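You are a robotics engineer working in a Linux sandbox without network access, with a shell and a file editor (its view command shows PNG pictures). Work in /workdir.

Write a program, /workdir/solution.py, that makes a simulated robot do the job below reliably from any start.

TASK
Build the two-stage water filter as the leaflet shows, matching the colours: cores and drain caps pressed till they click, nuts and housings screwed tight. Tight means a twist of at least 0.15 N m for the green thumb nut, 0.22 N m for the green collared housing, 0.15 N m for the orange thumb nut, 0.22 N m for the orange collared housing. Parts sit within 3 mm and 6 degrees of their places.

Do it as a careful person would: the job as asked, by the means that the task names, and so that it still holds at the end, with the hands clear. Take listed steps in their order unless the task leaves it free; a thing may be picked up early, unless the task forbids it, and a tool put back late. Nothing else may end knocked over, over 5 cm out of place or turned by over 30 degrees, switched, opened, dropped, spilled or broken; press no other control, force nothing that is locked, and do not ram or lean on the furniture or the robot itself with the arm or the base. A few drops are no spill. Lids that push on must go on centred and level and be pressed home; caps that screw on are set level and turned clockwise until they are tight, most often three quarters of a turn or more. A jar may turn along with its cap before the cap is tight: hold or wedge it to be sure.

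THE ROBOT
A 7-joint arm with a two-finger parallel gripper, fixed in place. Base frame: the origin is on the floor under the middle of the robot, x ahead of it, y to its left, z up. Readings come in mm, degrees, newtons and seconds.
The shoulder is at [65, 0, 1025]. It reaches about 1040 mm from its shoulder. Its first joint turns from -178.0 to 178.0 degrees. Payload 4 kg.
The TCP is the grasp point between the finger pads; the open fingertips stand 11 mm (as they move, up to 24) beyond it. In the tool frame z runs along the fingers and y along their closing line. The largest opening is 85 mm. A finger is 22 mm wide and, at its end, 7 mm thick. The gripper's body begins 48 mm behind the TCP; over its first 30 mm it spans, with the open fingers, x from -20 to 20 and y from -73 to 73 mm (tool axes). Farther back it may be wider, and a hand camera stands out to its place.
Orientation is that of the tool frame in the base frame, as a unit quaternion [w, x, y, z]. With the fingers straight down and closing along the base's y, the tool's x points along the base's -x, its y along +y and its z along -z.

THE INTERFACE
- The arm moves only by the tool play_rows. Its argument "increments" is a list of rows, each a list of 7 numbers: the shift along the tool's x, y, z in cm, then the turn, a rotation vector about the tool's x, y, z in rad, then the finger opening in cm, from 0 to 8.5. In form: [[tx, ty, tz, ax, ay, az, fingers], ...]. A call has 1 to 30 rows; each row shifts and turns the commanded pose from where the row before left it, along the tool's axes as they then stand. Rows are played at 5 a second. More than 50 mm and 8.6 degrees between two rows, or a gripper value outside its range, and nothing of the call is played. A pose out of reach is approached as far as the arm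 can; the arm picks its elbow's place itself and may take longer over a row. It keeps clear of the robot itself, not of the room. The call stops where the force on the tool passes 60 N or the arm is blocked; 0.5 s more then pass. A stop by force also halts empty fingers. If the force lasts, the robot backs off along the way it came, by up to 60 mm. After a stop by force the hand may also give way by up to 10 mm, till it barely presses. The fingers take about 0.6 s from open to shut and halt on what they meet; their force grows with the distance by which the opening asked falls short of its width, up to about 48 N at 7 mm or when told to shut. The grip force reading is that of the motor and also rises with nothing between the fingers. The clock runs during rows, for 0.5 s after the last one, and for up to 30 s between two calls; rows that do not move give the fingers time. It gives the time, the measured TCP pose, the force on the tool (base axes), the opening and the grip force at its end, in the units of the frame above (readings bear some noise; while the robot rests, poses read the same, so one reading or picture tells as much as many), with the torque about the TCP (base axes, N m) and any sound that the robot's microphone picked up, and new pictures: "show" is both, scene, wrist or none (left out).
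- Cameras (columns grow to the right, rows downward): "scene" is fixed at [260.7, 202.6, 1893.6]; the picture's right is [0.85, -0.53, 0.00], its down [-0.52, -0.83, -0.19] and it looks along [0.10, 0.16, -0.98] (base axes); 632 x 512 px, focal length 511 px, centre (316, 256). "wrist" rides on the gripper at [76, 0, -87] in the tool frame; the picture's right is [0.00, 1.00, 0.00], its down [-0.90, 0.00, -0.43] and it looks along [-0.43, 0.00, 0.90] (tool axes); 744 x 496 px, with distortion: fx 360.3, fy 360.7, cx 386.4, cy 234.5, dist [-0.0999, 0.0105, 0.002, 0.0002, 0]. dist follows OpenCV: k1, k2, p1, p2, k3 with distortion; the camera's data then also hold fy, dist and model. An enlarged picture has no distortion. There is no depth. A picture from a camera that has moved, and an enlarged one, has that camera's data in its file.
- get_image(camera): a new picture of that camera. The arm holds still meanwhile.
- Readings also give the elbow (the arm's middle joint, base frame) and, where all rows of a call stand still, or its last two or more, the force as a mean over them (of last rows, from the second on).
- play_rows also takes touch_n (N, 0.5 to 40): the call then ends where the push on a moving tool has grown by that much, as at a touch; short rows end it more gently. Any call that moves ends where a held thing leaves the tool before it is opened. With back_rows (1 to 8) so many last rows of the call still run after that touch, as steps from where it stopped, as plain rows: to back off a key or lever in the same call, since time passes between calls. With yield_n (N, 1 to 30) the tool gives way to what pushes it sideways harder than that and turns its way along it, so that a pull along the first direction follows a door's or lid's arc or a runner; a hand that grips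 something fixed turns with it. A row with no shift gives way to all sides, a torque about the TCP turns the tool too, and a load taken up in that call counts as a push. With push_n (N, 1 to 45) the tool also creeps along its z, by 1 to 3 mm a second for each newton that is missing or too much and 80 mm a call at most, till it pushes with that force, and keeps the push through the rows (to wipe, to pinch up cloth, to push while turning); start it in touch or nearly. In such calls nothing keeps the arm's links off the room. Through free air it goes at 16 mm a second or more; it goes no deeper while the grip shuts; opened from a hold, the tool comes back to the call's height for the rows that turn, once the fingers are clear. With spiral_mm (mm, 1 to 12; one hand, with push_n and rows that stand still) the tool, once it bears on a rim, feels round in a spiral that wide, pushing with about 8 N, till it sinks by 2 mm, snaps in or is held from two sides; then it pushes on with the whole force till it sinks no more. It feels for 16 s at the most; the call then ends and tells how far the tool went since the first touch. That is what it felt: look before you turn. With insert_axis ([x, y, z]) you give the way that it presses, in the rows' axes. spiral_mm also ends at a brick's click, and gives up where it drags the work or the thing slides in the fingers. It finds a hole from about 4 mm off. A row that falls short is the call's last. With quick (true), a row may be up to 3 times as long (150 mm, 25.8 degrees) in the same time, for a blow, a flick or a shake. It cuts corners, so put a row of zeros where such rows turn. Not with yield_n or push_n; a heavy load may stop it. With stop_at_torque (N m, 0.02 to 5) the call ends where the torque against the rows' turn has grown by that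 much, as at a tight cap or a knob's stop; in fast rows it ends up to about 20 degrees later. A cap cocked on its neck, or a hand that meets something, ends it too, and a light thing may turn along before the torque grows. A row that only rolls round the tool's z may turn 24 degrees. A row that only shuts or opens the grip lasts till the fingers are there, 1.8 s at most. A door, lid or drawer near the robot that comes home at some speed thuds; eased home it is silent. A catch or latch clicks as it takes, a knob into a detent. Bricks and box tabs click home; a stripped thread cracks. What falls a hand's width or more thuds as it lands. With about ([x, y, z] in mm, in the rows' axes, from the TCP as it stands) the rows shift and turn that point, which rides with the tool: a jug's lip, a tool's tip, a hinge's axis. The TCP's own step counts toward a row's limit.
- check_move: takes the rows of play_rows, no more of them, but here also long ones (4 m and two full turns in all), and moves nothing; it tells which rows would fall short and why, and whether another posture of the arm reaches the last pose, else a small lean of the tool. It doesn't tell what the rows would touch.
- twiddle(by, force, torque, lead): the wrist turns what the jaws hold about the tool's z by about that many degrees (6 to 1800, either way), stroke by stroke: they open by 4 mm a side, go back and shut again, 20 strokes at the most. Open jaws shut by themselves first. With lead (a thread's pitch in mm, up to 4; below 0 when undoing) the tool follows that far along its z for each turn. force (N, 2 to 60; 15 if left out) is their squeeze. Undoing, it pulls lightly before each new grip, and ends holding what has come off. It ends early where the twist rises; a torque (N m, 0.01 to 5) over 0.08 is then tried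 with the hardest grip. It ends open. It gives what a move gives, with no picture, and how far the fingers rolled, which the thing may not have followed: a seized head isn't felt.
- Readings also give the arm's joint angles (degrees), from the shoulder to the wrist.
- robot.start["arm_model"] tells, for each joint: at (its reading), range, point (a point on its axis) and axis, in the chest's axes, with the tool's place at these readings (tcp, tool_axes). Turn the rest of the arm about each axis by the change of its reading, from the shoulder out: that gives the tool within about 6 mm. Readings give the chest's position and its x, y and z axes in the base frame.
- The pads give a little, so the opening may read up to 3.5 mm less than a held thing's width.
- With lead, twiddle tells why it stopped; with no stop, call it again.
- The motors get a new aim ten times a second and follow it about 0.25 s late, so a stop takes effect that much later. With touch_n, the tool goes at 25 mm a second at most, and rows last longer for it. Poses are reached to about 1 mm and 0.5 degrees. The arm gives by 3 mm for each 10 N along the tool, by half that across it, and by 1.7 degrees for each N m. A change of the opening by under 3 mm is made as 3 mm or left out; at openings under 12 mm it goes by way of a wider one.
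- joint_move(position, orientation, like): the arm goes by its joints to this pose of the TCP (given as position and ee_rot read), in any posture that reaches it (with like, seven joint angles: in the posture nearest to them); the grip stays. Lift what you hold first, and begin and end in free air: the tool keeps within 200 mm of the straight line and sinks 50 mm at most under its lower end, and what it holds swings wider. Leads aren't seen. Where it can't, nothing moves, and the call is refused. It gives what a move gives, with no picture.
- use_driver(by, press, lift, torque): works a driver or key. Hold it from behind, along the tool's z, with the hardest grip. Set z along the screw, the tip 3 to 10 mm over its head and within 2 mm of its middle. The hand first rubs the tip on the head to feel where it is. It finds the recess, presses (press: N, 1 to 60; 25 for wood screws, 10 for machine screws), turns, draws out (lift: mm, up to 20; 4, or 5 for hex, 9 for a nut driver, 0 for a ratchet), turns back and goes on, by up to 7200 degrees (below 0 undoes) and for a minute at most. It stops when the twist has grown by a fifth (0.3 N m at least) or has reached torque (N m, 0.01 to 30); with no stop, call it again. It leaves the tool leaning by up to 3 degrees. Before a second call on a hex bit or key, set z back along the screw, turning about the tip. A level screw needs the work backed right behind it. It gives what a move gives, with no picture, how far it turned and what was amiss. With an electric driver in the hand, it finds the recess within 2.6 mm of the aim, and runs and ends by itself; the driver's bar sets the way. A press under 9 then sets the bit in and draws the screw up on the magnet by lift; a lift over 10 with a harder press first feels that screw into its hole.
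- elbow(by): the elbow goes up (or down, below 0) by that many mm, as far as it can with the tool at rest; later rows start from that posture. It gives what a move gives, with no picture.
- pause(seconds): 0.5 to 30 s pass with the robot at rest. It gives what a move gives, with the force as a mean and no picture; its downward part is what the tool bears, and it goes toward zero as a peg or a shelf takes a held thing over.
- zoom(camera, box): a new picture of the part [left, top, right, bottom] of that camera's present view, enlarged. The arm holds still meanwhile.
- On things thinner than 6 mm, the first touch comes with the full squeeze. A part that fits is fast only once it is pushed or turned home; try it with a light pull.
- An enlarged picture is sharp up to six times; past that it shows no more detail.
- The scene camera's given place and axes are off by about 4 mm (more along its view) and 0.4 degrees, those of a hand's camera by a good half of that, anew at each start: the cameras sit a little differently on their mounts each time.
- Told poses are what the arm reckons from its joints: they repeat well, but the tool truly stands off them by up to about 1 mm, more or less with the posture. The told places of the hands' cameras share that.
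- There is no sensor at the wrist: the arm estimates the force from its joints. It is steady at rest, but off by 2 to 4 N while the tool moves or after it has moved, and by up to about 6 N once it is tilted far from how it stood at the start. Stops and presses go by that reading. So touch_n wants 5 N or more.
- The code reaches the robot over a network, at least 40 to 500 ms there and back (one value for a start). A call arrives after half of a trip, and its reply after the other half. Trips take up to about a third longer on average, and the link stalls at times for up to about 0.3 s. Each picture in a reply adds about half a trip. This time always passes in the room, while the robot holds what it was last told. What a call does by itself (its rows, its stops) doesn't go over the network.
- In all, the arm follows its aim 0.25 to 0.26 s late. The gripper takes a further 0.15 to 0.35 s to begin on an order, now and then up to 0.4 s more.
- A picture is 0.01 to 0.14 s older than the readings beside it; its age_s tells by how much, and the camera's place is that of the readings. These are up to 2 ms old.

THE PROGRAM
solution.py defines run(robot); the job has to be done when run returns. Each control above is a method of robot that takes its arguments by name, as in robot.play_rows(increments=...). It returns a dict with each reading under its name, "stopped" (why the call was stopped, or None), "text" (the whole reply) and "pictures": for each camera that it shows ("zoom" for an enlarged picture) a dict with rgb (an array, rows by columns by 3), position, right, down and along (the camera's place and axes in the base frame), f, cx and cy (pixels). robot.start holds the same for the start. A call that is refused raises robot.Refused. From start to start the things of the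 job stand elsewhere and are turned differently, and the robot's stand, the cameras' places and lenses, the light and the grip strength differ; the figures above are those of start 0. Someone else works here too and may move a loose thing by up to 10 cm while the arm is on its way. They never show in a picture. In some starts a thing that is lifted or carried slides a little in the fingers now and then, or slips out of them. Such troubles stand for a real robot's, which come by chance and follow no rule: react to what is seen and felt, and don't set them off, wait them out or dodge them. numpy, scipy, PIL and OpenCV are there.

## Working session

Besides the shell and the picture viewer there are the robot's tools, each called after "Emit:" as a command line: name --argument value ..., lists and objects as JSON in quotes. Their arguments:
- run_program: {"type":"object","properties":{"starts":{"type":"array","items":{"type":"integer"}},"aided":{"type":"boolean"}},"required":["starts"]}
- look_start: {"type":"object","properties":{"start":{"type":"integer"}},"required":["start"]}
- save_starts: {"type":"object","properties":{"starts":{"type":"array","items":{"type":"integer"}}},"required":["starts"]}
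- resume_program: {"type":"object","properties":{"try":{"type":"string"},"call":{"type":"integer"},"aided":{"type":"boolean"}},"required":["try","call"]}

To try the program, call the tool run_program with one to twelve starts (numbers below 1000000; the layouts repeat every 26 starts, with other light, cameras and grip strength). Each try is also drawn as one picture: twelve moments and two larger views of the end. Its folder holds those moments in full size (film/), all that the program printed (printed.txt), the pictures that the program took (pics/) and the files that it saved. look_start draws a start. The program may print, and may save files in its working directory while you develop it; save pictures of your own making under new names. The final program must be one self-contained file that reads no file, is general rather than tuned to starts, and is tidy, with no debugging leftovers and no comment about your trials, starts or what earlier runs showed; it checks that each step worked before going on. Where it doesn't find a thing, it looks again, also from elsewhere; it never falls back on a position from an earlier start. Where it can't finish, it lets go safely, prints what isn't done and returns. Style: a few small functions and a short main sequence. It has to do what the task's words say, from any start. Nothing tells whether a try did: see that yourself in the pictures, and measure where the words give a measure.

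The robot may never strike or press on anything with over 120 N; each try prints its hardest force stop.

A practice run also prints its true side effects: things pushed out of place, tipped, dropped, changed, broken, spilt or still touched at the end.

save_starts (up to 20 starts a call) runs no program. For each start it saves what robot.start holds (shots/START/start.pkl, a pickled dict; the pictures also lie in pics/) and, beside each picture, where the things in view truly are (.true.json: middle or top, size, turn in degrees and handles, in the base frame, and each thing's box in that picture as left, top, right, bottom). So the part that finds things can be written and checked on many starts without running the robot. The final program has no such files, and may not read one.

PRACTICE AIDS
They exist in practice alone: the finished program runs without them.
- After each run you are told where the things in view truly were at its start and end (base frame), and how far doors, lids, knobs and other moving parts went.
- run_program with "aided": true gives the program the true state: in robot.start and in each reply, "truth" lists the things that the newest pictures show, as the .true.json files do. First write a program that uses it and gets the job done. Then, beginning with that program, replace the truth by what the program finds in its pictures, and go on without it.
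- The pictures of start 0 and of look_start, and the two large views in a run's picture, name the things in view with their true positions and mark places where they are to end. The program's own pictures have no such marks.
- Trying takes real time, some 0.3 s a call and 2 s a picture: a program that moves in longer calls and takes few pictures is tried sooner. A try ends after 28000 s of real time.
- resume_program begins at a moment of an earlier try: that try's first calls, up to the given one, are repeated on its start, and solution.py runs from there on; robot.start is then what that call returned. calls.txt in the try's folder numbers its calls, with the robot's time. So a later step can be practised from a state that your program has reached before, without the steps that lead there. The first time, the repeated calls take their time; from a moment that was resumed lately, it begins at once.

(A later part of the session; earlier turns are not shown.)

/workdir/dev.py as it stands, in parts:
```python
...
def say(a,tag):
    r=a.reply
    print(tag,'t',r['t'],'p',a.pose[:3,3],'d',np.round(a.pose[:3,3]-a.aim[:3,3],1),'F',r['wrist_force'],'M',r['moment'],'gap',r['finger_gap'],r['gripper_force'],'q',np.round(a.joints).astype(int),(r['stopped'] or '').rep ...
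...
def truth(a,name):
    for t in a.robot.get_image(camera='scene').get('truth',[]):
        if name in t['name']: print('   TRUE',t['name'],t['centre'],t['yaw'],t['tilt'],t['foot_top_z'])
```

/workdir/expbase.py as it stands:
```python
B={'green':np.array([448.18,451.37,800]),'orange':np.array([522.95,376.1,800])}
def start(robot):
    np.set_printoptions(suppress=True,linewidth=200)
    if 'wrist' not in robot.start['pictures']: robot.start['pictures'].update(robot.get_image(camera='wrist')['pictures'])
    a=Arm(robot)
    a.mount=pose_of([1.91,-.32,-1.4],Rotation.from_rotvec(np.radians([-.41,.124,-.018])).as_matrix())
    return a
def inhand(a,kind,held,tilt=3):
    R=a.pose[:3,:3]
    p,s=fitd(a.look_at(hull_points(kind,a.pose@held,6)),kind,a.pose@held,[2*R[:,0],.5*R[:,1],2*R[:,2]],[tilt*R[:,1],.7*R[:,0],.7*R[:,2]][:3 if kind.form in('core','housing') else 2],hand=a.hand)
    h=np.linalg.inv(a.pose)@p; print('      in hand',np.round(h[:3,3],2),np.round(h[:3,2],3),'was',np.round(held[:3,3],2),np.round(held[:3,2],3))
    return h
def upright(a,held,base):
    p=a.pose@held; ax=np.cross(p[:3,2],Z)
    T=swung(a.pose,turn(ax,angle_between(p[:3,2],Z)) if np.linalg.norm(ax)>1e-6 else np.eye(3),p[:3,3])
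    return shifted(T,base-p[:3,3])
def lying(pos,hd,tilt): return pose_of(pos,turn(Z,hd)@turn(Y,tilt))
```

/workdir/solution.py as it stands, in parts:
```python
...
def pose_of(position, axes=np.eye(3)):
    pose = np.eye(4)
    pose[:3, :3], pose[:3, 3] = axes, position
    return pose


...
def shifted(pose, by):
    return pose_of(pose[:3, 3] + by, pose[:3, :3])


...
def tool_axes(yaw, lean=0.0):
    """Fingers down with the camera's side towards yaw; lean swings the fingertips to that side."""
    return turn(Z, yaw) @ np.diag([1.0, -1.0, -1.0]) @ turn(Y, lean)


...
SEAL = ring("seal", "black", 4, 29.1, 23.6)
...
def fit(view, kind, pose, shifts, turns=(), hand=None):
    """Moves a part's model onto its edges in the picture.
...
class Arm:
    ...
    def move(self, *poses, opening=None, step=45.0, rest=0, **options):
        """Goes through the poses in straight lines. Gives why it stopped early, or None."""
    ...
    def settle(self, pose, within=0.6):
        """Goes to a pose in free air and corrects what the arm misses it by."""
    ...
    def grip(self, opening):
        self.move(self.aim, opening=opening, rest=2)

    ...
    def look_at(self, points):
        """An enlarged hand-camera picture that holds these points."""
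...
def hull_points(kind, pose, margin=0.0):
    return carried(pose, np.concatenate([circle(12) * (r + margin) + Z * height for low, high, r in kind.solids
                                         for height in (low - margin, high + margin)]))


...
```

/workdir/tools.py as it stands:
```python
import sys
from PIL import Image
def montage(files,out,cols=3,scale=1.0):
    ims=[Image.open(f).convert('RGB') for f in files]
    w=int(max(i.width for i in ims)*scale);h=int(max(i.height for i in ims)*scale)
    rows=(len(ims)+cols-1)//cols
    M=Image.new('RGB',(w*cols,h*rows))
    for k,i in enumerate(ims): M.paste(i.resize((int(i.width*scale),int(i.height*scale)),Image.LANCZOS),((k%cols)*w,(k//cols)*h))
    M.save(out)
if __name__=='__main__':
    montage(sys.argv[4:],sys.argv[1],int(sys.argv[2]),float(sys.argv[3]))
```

View /tmp/a.png

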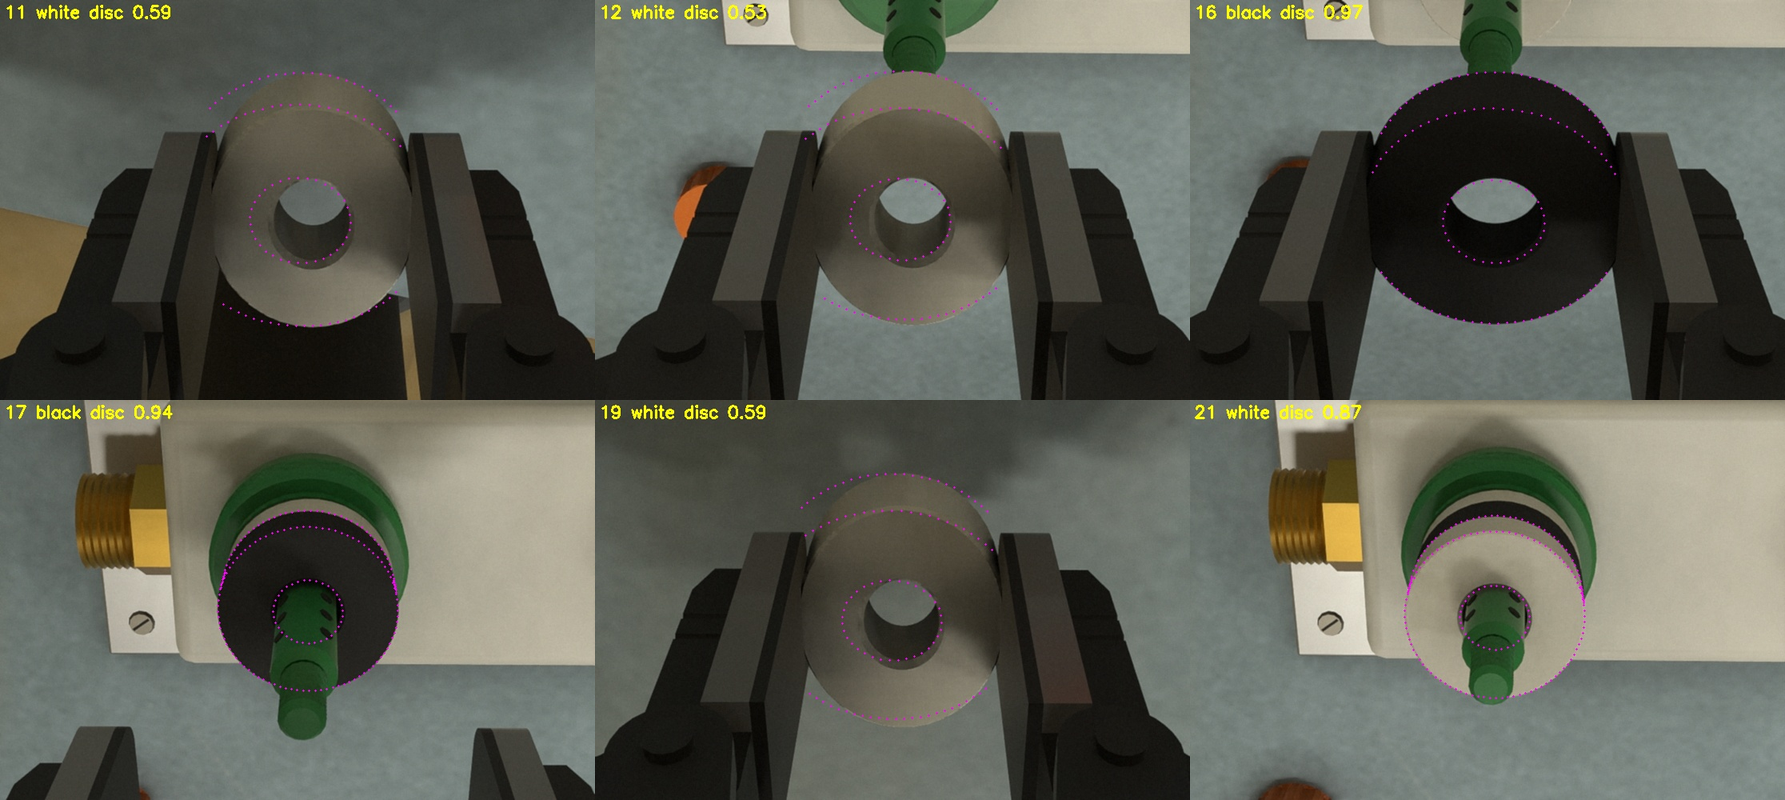

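```bash
cd /workdir; cat > exp.py <<'E'
def run(robot):
    a=start(robot)
    a.move(pose_of([400,400,950],tool_axes(160)))
    a.move(pose_of([500,300,900],tool_axes(40)))
    for pos,tz,gs in (([606,242.5,758],-4,(60,55,52)),([677.5,184.5,758],-8,(60,54))):
        R=tool_axes(40); pos=np.array(pos,float)
        a.move(pose_of([*pos[:2],840],R),opening=72)
        a.settle(pose_of(pos+Z*(19.4+tz),R))
        for g in gs:
            a.grip(g); say(a,'grip')
        a.look_at(hull_points(SEAL,pose_of(pos),8))
        for k in range(7):
            a.move(shifted(a.aim,Z*2),rest=2); say(a,'lift')
            if k in (1,3): a.look_at(hull_points(SEAL,pose_of(pos),8))
        truth(a,'seal')
        a.grip(72); a.move(shifted(a.aim,Z*60))
E
cat src/*.py dev.py expbase.py exp.py > solution.py
```

```text
(no output)
```

Emit:
run_program --starts '[0]' --aided true

```text
start 0: the program ran to its end; ended at 49 s after 39 calls; force stops 0; side effects: none; picture: runs/009_start0/film.png
truly, at the start (base frame, mm): housing seal middle [605.0, 243.0, 760.0], turned -39.0 degrees; white felt pad middle [243.0, 544.0, 745.0], turned 120.0 degrees; black carbon disc middle [223.0, 736.0, 745.0], turned -144.0 degrees; white felt pad middle [219.0, 644.0, 745.0], turned 17.0 degrees; black carbon disc middle [186.0, 502.0, 745.0], turned 137.0 degrees; white felt pad middle [255.0, 398.0, 745.0], turned -39.0 degrees; housing seal middle [677.0, 185.0, 760.0], turned -39.0 degrees; yellow strainer disc middle [70.0, 609.0, 744.0], turned -139.0 degrees; blue softener ring middle [88.0, 697.0, 746.0], turned 117.0 degrees; blue softener ring middle [319.0, 726.0, 746.0], turned -118.0 degrees; blue softener ring middle [390.0, 567.0, 746.0], turned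 -130.0 degrees; yellow strainer disc middle [427.0, 620.0, 744.0], turned -119.0 degrees; green core tube middle [338.0, 336.0, 752.0], turned 160.0 degrees; green thumb nut middle [471.0, 536.0, 745.0], turned -48.0 degrees; green collared housing middle [787.0, 122.0, 768.0], turned -3.0 degrees; red drain cap middle [768.0, 353.0, 747.0], turned -109.0 degrees
truly, at the end (base frame, mm): housing seal middle [604.0, 242.0, 760.0], turned -37.0 degrees; white felt pad middle [243.0, 544.0, 745.0], turned 120.0 degrees; black carbon disc middle [223.0, 736.0, 745.0], turned -144.0 degrees; white felt pad middle [219.0, 644.0, 745.0], turned 17.0 degrees; black carbon disc middle [186.0, 502.0, 745.0], turned 137.0 degrees; white felt pad middle [255.0, 398.0, 745.0], turned -39.0 degrees; housing seal middle [678.0, 184.0, 760.0], turned -38.0 degrees; yellow strainer disc middle [70.0, 609.0, 744.0], turned -139.0 degrees; blue softener ring middle [88.0, 697.0, 746.0], turned 117.0 degrees; blue softener ring middle [319.0, 726.0, 746.0], turned -118.0 degrees; blue softener ring middle [390.0, 567.0, 746.0], turned -130.0 degrees; yellow strainer disc middle [427.0, 620.0, 744.0], turned -119.0 degrees; green core tube middle [338.0, 336.0, 752.0], turned 160.0 degrees; green thumb nut middle [471.0, 536.0, 745.0], turned -48.0 degrees; green collared housing middle [787.0, 122.0, 768.0], turned -3.0 degrees; red drain cap middle [768.0, 353.0, 747.0], turned -109.0 degrees
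2 -33  60  38] stopped in row 3: the held thing left the tool; the commanded pose is now the measured one []
lift t 23.6 p [606.  241.9 782.6] d [0. 0. 0.] F [-0.9, 0.1, 0.7] M [-0.07, -0.33, 0.01] gap 50.7 0.2 q [ 40  57  34  72 -33  60  38] stopped in row 3: the held thing left the tool; the commanded pose is now the measured one []
lift t 25.0 p [605.7 241.6 784.7] d [-0.3 -0.3  0.1] F [-0.5, 0.6, -1.3] M [-0.06, -0.27, 0.09] gap 50.7 0.1 q [ 40  57  34  72 -33  60  37]  []
lift t 26.2 p [606.1 241.8 787.2] d [ 0.1 -0.1  0.6] F [-0.4, 0.8, -0.8] M [-0.19, -0.23, 0.11] gap 50.7 0.0 q [ 40  57  34  72 -33  61  37]  []
lift t 27.5 p [605.8 241.7 788.7] d [-0.2 -0.2  0.1] F [-0.7, 0.5, -0.8] M [-0.09, -0.31, 0.08] gap 50.7 0.1 q [ 40  57  34  72 -33  61  37]  []
   TRUE housing seal [604.0, 242.0, 760.0] -37.0 0 [758.0, 762.0]
   TRUE housing seal [677.0, 185.0, 760.0] -39.0 0 [758.0, 762.0]
grip t 35.0 p [677.1 184.4 769.2] d [-0.4 -0.1 -0.2] F [-0.5, -0.4, -0.3] M [0.14, -0.2, -0.03] gap 60.8 0.0 q [ 30  63  33  58 -32  66  41]  []
grip t 36.6 p [677.1 184.4 769.3] d [-0.4 -0.1 -0.1] F [-0.6, -0.3, -0.1] M [0.14, -0.21, -0.03] gap 56.8 12.6 q [ 30  63  33  58 -32  66  41]  []
lift t 37.9 p [677.8 183.8 771.3] d [0. 0. 0.] F [0.1, 0.2, 0.6] M [0.1, -0.05, 0.03] gap 56.0 7.8 q [ 30  63  33  58 -32  66  41] stopped in row 3: the held thing left the tool; the commanded pose is now the measured one []
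lift t 39.1 p [678.  183.7 773.4] d [ 0.2 -0.1  0.1] F [0.3, 0.1, 0.3] M [0.05, -0.1, -0.04] gap 56.4 10.3 q [ 30  63  33  58 -32  66  41]  []
lift t 40.5 p [677.8 183.5 775.4] d [ 0.  -0.3  0.1] F [0.3, -0.6, 0.2] M [0.2, -0.12, -0.06] gap 56.4 10.5 q [ 30  63  33  58 -32  67  41]  []
lift t 41.8 p [677.7 183.7 777. ] d [-0.1 -0.1 -0.3] F [0.1, -0.3, 0.7] M [0.13, -0.21, 0.1] gap 56.4 10.7 q [ 30  63  33  58 -32  67  41]  []
lift t 43.2 p [677.7 183.7 779.2] d [-0.1 -0.1 -0.1] F [-0.3, -0.7, -0.1] M [0.15, -0.15, 0.09] gap 56.4 11.4 q [ 30  63  33  58 -32  67  40]  []
lift t 44.4 p [678.1 183.8 782. ] d [0. 0. 0.] F [-0.3, -0.5, 1.3] M [0.12, -0.28, 0.0] gap 53.2 0.2 q [ 30  62  33  58 -32  67  40] stopped in row 3: the held thing left the tool; the commanded pose is now the measured one []
lift t 45.6 p [677.7 183.6 784.3] d [-0.4 -0.2  0.3] F [-0.8, 0.1, -0.6] M [0.03, -0.29, 0.01] gap 53.2 0.0 q [ 30  62  33  58 -31  68  40]  []
   TRUE housing seal [604.0, 242.0, 760.0] -37.0 0 [758.0, 762.0]
   TRUE housing seal [678.0, 184.0, 760.0] -38.0 0 [758.0, 762.0]
```

```bash
cd /workdir; R=runs/009_start0; head -8 $R/printed.txt | cut -c1-150; python3 tools.py /tmp/a.png 3 0.8 $R/pics/*zoom.png
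```

```text
grip t 14.8 p [605.9 242.5 773.7] d [-0.1  0.   0.3] F [-0.3, 0.9, -1.0] M [-0.15, -0.09, -0.02] gap 60.0 0.1 q [ 40  58  33  72 -32  59  37]  []
grip t 16.3 p [605.9 242.6 773.7] d [-0.1  0.1  0.3] F [-0.4, 0.9, -1.0] M [-0.16, -0.1, -0.02] gap 56.8 4.8 q [ 40  58  33  72 -32  59  37]  []
grip t 17.9 p [605.9 242.6 773.9] d [-0.1  0.1  0.5] F [-0.3, 0.9, -0.8] M [-0.15, -0.09, -0.02] gap 56.8 25.2 q [ 40  58  33  72 -32  59  37]  []
lift t 20.2 p [606.1 242.7 776.1] d [0.1 0.2 0.7] F [0.2, 0.4, -0.6] M [-0.02, -0.12, 0.04] gap 53.6 31.4 q [ 40  58  33  72 -32  60  36]  []
lift t 21.1 p [605.9 242.3 777. ] d [0. 0. 0.] F [-0.7, 0.0, -0.4] M [0.0, -0.37, 0.08] gap 52.8 6.4 q [ 40  58  34  72 -33  60  38] stopped in row 3:
lift t 22.5 p [605.7 241.8 779.3] d [0. 0. 0.] F [-0.5, 0.0, -1.5] M [0.08, -0.31, 0.08] gap 58.7 2.2 q [ 40  57  34  72 -33  60  38] stopped in row 3
lift t 23.6 p [606.  241.9 782.6] d [0. 0. 0.] F [-0.9, 0.1, 0.7] M [-0.07, -0.33, 0.01] gap 50.7 0.2 q [ 40  57  34  72 -33  60  38] stopped in row 3
lift t 25.0 p [605.7 241.6 784.7] d [-0.3 -0.3  0.1] F [-0.5, 0.6, -1.3] M [-0.06, -0.27, 0.09] gap 50.7 0.1 q [ 40  57  34  72 -33  60  37]  []
```

View /tmp/a.png

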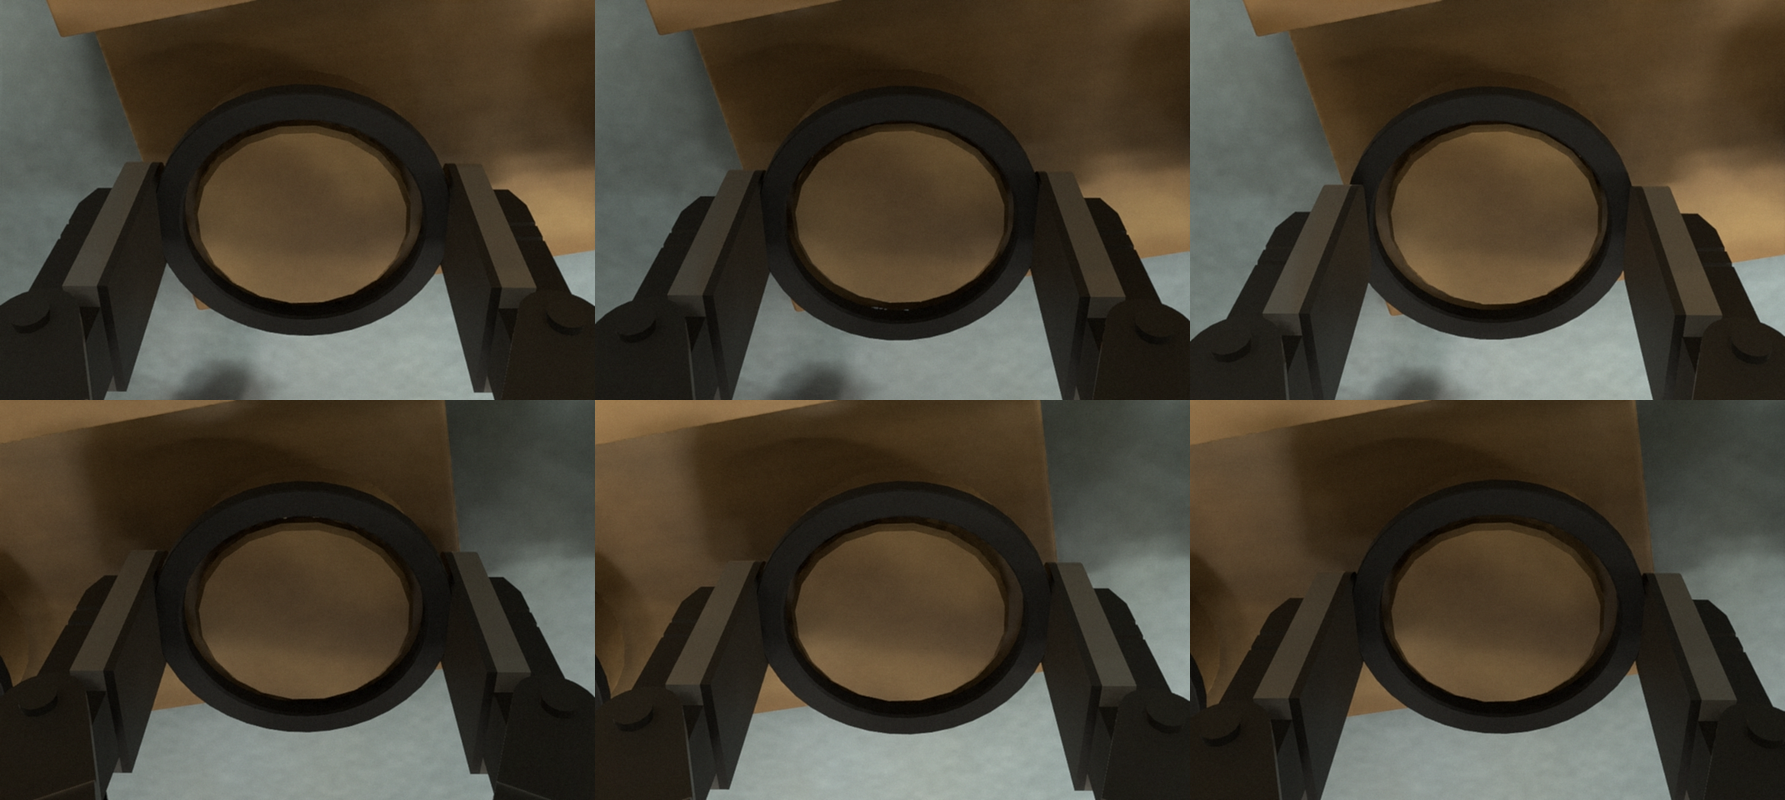

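```bash
cd /workdir; cat > exp.py <<'E'
def run(robot):
    a=start(robot)
    a.move(pose_of([400,400,950],tool_axes(160)))
    a.move(pose_of([500,300,900],tool_axes(40)))
    R=tool_axes(40); pos=np.array([606,242.5,758.])
    for tz,g,step in ((-9,56.5,25),(-9,56,25),(-9,55,25),(-9,53,25),(-9,56,3),(-9,50,45)):
        print('==',tz,g,step)
        a.move(pose_of([*pos[:2],803],R),opening=68,rest=2)
        p,s=fit(a.look_at(hull_points(SEAL,pose_of(pos),6)),SEAL,pose_of(pos),[3*X,3*Y,.2*Z],hand=a.hand); pos=p[:3,3]
        if s<.8: print('lost',s); break
        T=pose_of(pos+Z*(19.4+tz),R); a.settle(T)
        a.grip(g); say(a,'grip')
        a.move(shifted(T,Z*25),step=step,rest=2); say(a,'lift')
        a.look_at(hull_points(SEAL,pose_of(pos+Z*12),12))
        print([t['centre'] for t in robot.get_image(camera='wrist')['truth'] if 'seal' in t['name']])
        a.move(T,step=8); a.grip(68)
    pos=np.array([677.5,184.5,758])
    a.move(pose_of([*a.aim[:2,3],840],R))
    c=pos+R[:,1]*25
    a.move(pose_of([*c[:2],800],R),opening=18); a.settle(pose_of(c+Z*32,R))
    a.move(pose_of(c+Z*20,R),step=2,touch_n=6); say(a,'touch step')
    a.move(shifted(a.aim,Z*.3)); a.grip(0); say(a,'pinch')
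    a.look_at(hull_points(SEAL,pose_of(pos),12))
    a.move(shifted(a.aim,Z*25),step=5,rest=2); say(a,'lift')
    a.look_at(hull_points(SEAL,pose_of(pos+Z*25),12))
    truth(a,'seal')
E
cat src/*.py dev.py expbase.py exp.py > solution.py
```

```text
(no output)
```

Emit:
run_program --starts '[0]' --aided true

```text
start 0: the program ran to its end; ended at 34 s after 27 calls; force stops 0; side effects: none; picture: runs/010_start0/film.png
truly, at the start (base frame, mm): housing seal middle [605.0, 243.0, 760.0], turned -39.0 degrees; white felt pad middle [243.0, 544.0, 745.0], turned 120.0 degrees; black carbon disc middle [223.0, 736.0, 745.0], turned -144.0 degrees; white felt pad middle [219.0, 644.0, 745.0], turned 17.0 degrees; black carbon disc middle [186.0, 502.0, 745.0], turned 137.0 degrees; white felt pad middle [255.0, 398.0, 745.0], turned -39.0 degrees; housing seal middle [677.0, 185.0, 760.0], turned -39.0 degrees; yellow strainer disc middle [70.0, 609.0, 744.0], turned -139.0 degrees; blue softener ring middle [88.0, 697.0, 746.0], turned 117.0 degrees; blue softener ring middle [319.0, 726.0, 746.0], turned -118.0 degrees; blue softener ring middle [390.0, 567.0, 746.0], turned -130.0 degrees; yellow strainer disc middle [427.0, 620.0, 744.0], turned -119.0 degrees; green core tube middle [338.0, 336.0, 752.0], turned 160.0 degrees; green thumb nut middle [471.0, 536.0, 745.0], turned -48.0 degrees; green collared housing middle [787.0, 122.0, 768.0], turned -3.0 degrees; red drain cap middle [768.0, 353.0, 747.0], turned -109.0 degrees
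truly, at the end (base frame, mm): housing seal middle [640.0, 198.0, 758.0], turned 116.0 degrees; white felt pad middle [243.0, 544.0, 745.0], turned 120.0 degrees; black carbon disc middle [223.0, 736.0, 745.0], turned -144.0 degrees; white felt pad middle [219.0, 644.0, 745.0], turned 17.0 degrees; black carbon disc middle [186.0, 502.0, 745.0], turned 137.0 degrees; white felt pad middle [255.0, 398.0, 745.0], turned -39.0 degrees; housing seal middle [681.0, 181.0, 760.0], turned -41.0 degrees; yellow strainer disc middle [70.0, 609.0, 744.0], turned -139.0 degrees; blue softener ring middle [88.0, 697.0, 746.0], turned 117.0 degrees; blue softener ring middle [319.0, 726.0, 746.0], turned -118.0 degrees; blue softener ring middle [390.0, 567.0, 746.0], turned -130.0 degrees; yellow strainer disc middle [427.0, 620.0, 744.0], turned -119.0 degrees; green core tube middle [338.0, 336.0, 752.0], turned 160.0 degrees; green thumb nut middle [471.0, 536.0, 745.0], turned -48.0 degrees; green collared housing middle [787.0, 122.0, 768.0], turned -3.0 degrees; red drain cap middle [768.0, 353.0, 747.0], turned -109.0 degrees
== -9 56.5 25
grip t 13.8 p [605.5 242.1 768.6] d [-0.3 -0.2  0.1] F [-0.3, -0.3, -1.1] M [-0.02, -0.11, 0.0] gap 57.2 0.0 q [ 40  58  33  72 -33  59  38]  []
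lift t 15.0 p [605.1 242.2 793.2] d [-0.7 -0.1 -0.3] F [0.4, -0.2, -0.3] M [0.07, -0.05, 0.08] gap 57.2 0.0 q [ 40  56  33  72 -32  62  37]  []
[[605.0, 242.0, 760.0], [677.0, 185.0, 760.0]]
== -9 56 25
lost 0.5608856088560885
touch step t 29.3 p [694.3 165.4 785.3] d [0. 0. 0.] F [-0.8, 0.9, 0.3] M [0.04, -0.1, 0.1] gap 18.1 0.3 q [ 27  64  34  54 -32  70  41] stopped in row 6: TOUCH []
pinch t 31.8 p [693.9 165.1 785.3] d [-0.4 -0.3 -0.3] F [-0.9, -0.3, 0.2] M [0.17, -0.27, -0.05] gap 0.0 37.9 q [ 27  64  34  54 -32  70  41]  []
lift t 34.0 p [693.8 165.8 810.7] d [-0.5  0.4  0.1] F [-0.8, -0.1, -1.1] M [0.03, -0.3, 0.01] gap 0.0 38.0 q [ 27  62  34  53 -31  72  41]  []
   TRUE housing seal [640.0, 198.0, 758.0] 116.0 154 [739.0, 778.0]
   TRUE housing seal [681.0, 181.0, 760.0] -41.0 8 [754.0, 766.0]
```

```bash
cd /workdir; R=$(ls -d runs/* | tail -1); cut -c1-190 $R/printed.txt | sed 's/ q \[[^]]*\]//; s/ M \[[^]]*\]//'; python3 tools.py /tmp/a.png 4 0.6 $(ls $R/pics/*zoom.png | awk 'NR%2==0 || NR>12')
```

```text
== -9 56.5 25
grip t 13.8 p [605.5 242.1 768.6] d [-0.3 -0.2  0.1] F [-0.3, -0.3, -1.1] gap 57.2 0.0  []
lift t 15.0 p [605.1 242.2 793.2] d [-0.7 -0.1 -0.3] F [0.4, -0.2, -0.3] gap 57.2 0.0  []
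[[605.0, 242.0, 760.0], [677.0, 185.0, 760.0]]
== -9 56 25
lost 0.5608856088560885
touch step t 29.3 p [694.3 165.4 785.3] d [0. 0. 0.] F [-0.8, 0.9, 0.3] gap 18.1 0.3 stopped in row 6: TOUCH []
pinch t 31.8 p [693.9 165.1 785.3] d [-0.4 -0.3 -0.3] F [-0.9, -0.3, 0.2] gap 0.0 37.9  []
lift t 34.0 p [693.8 165.8 810.7] d [-0.5  0.4  0.1] F [-0.8, -0.1, -1.1] gap 0.0 38.0  []
   TRUE housing seal [640.0, 198.0, 758.0] 116.0 154 [739.0, 778.0]
   TRUE housing seal [681.0, 181.0, 760.0] -41.0 8 [754.0, 766.0]
```

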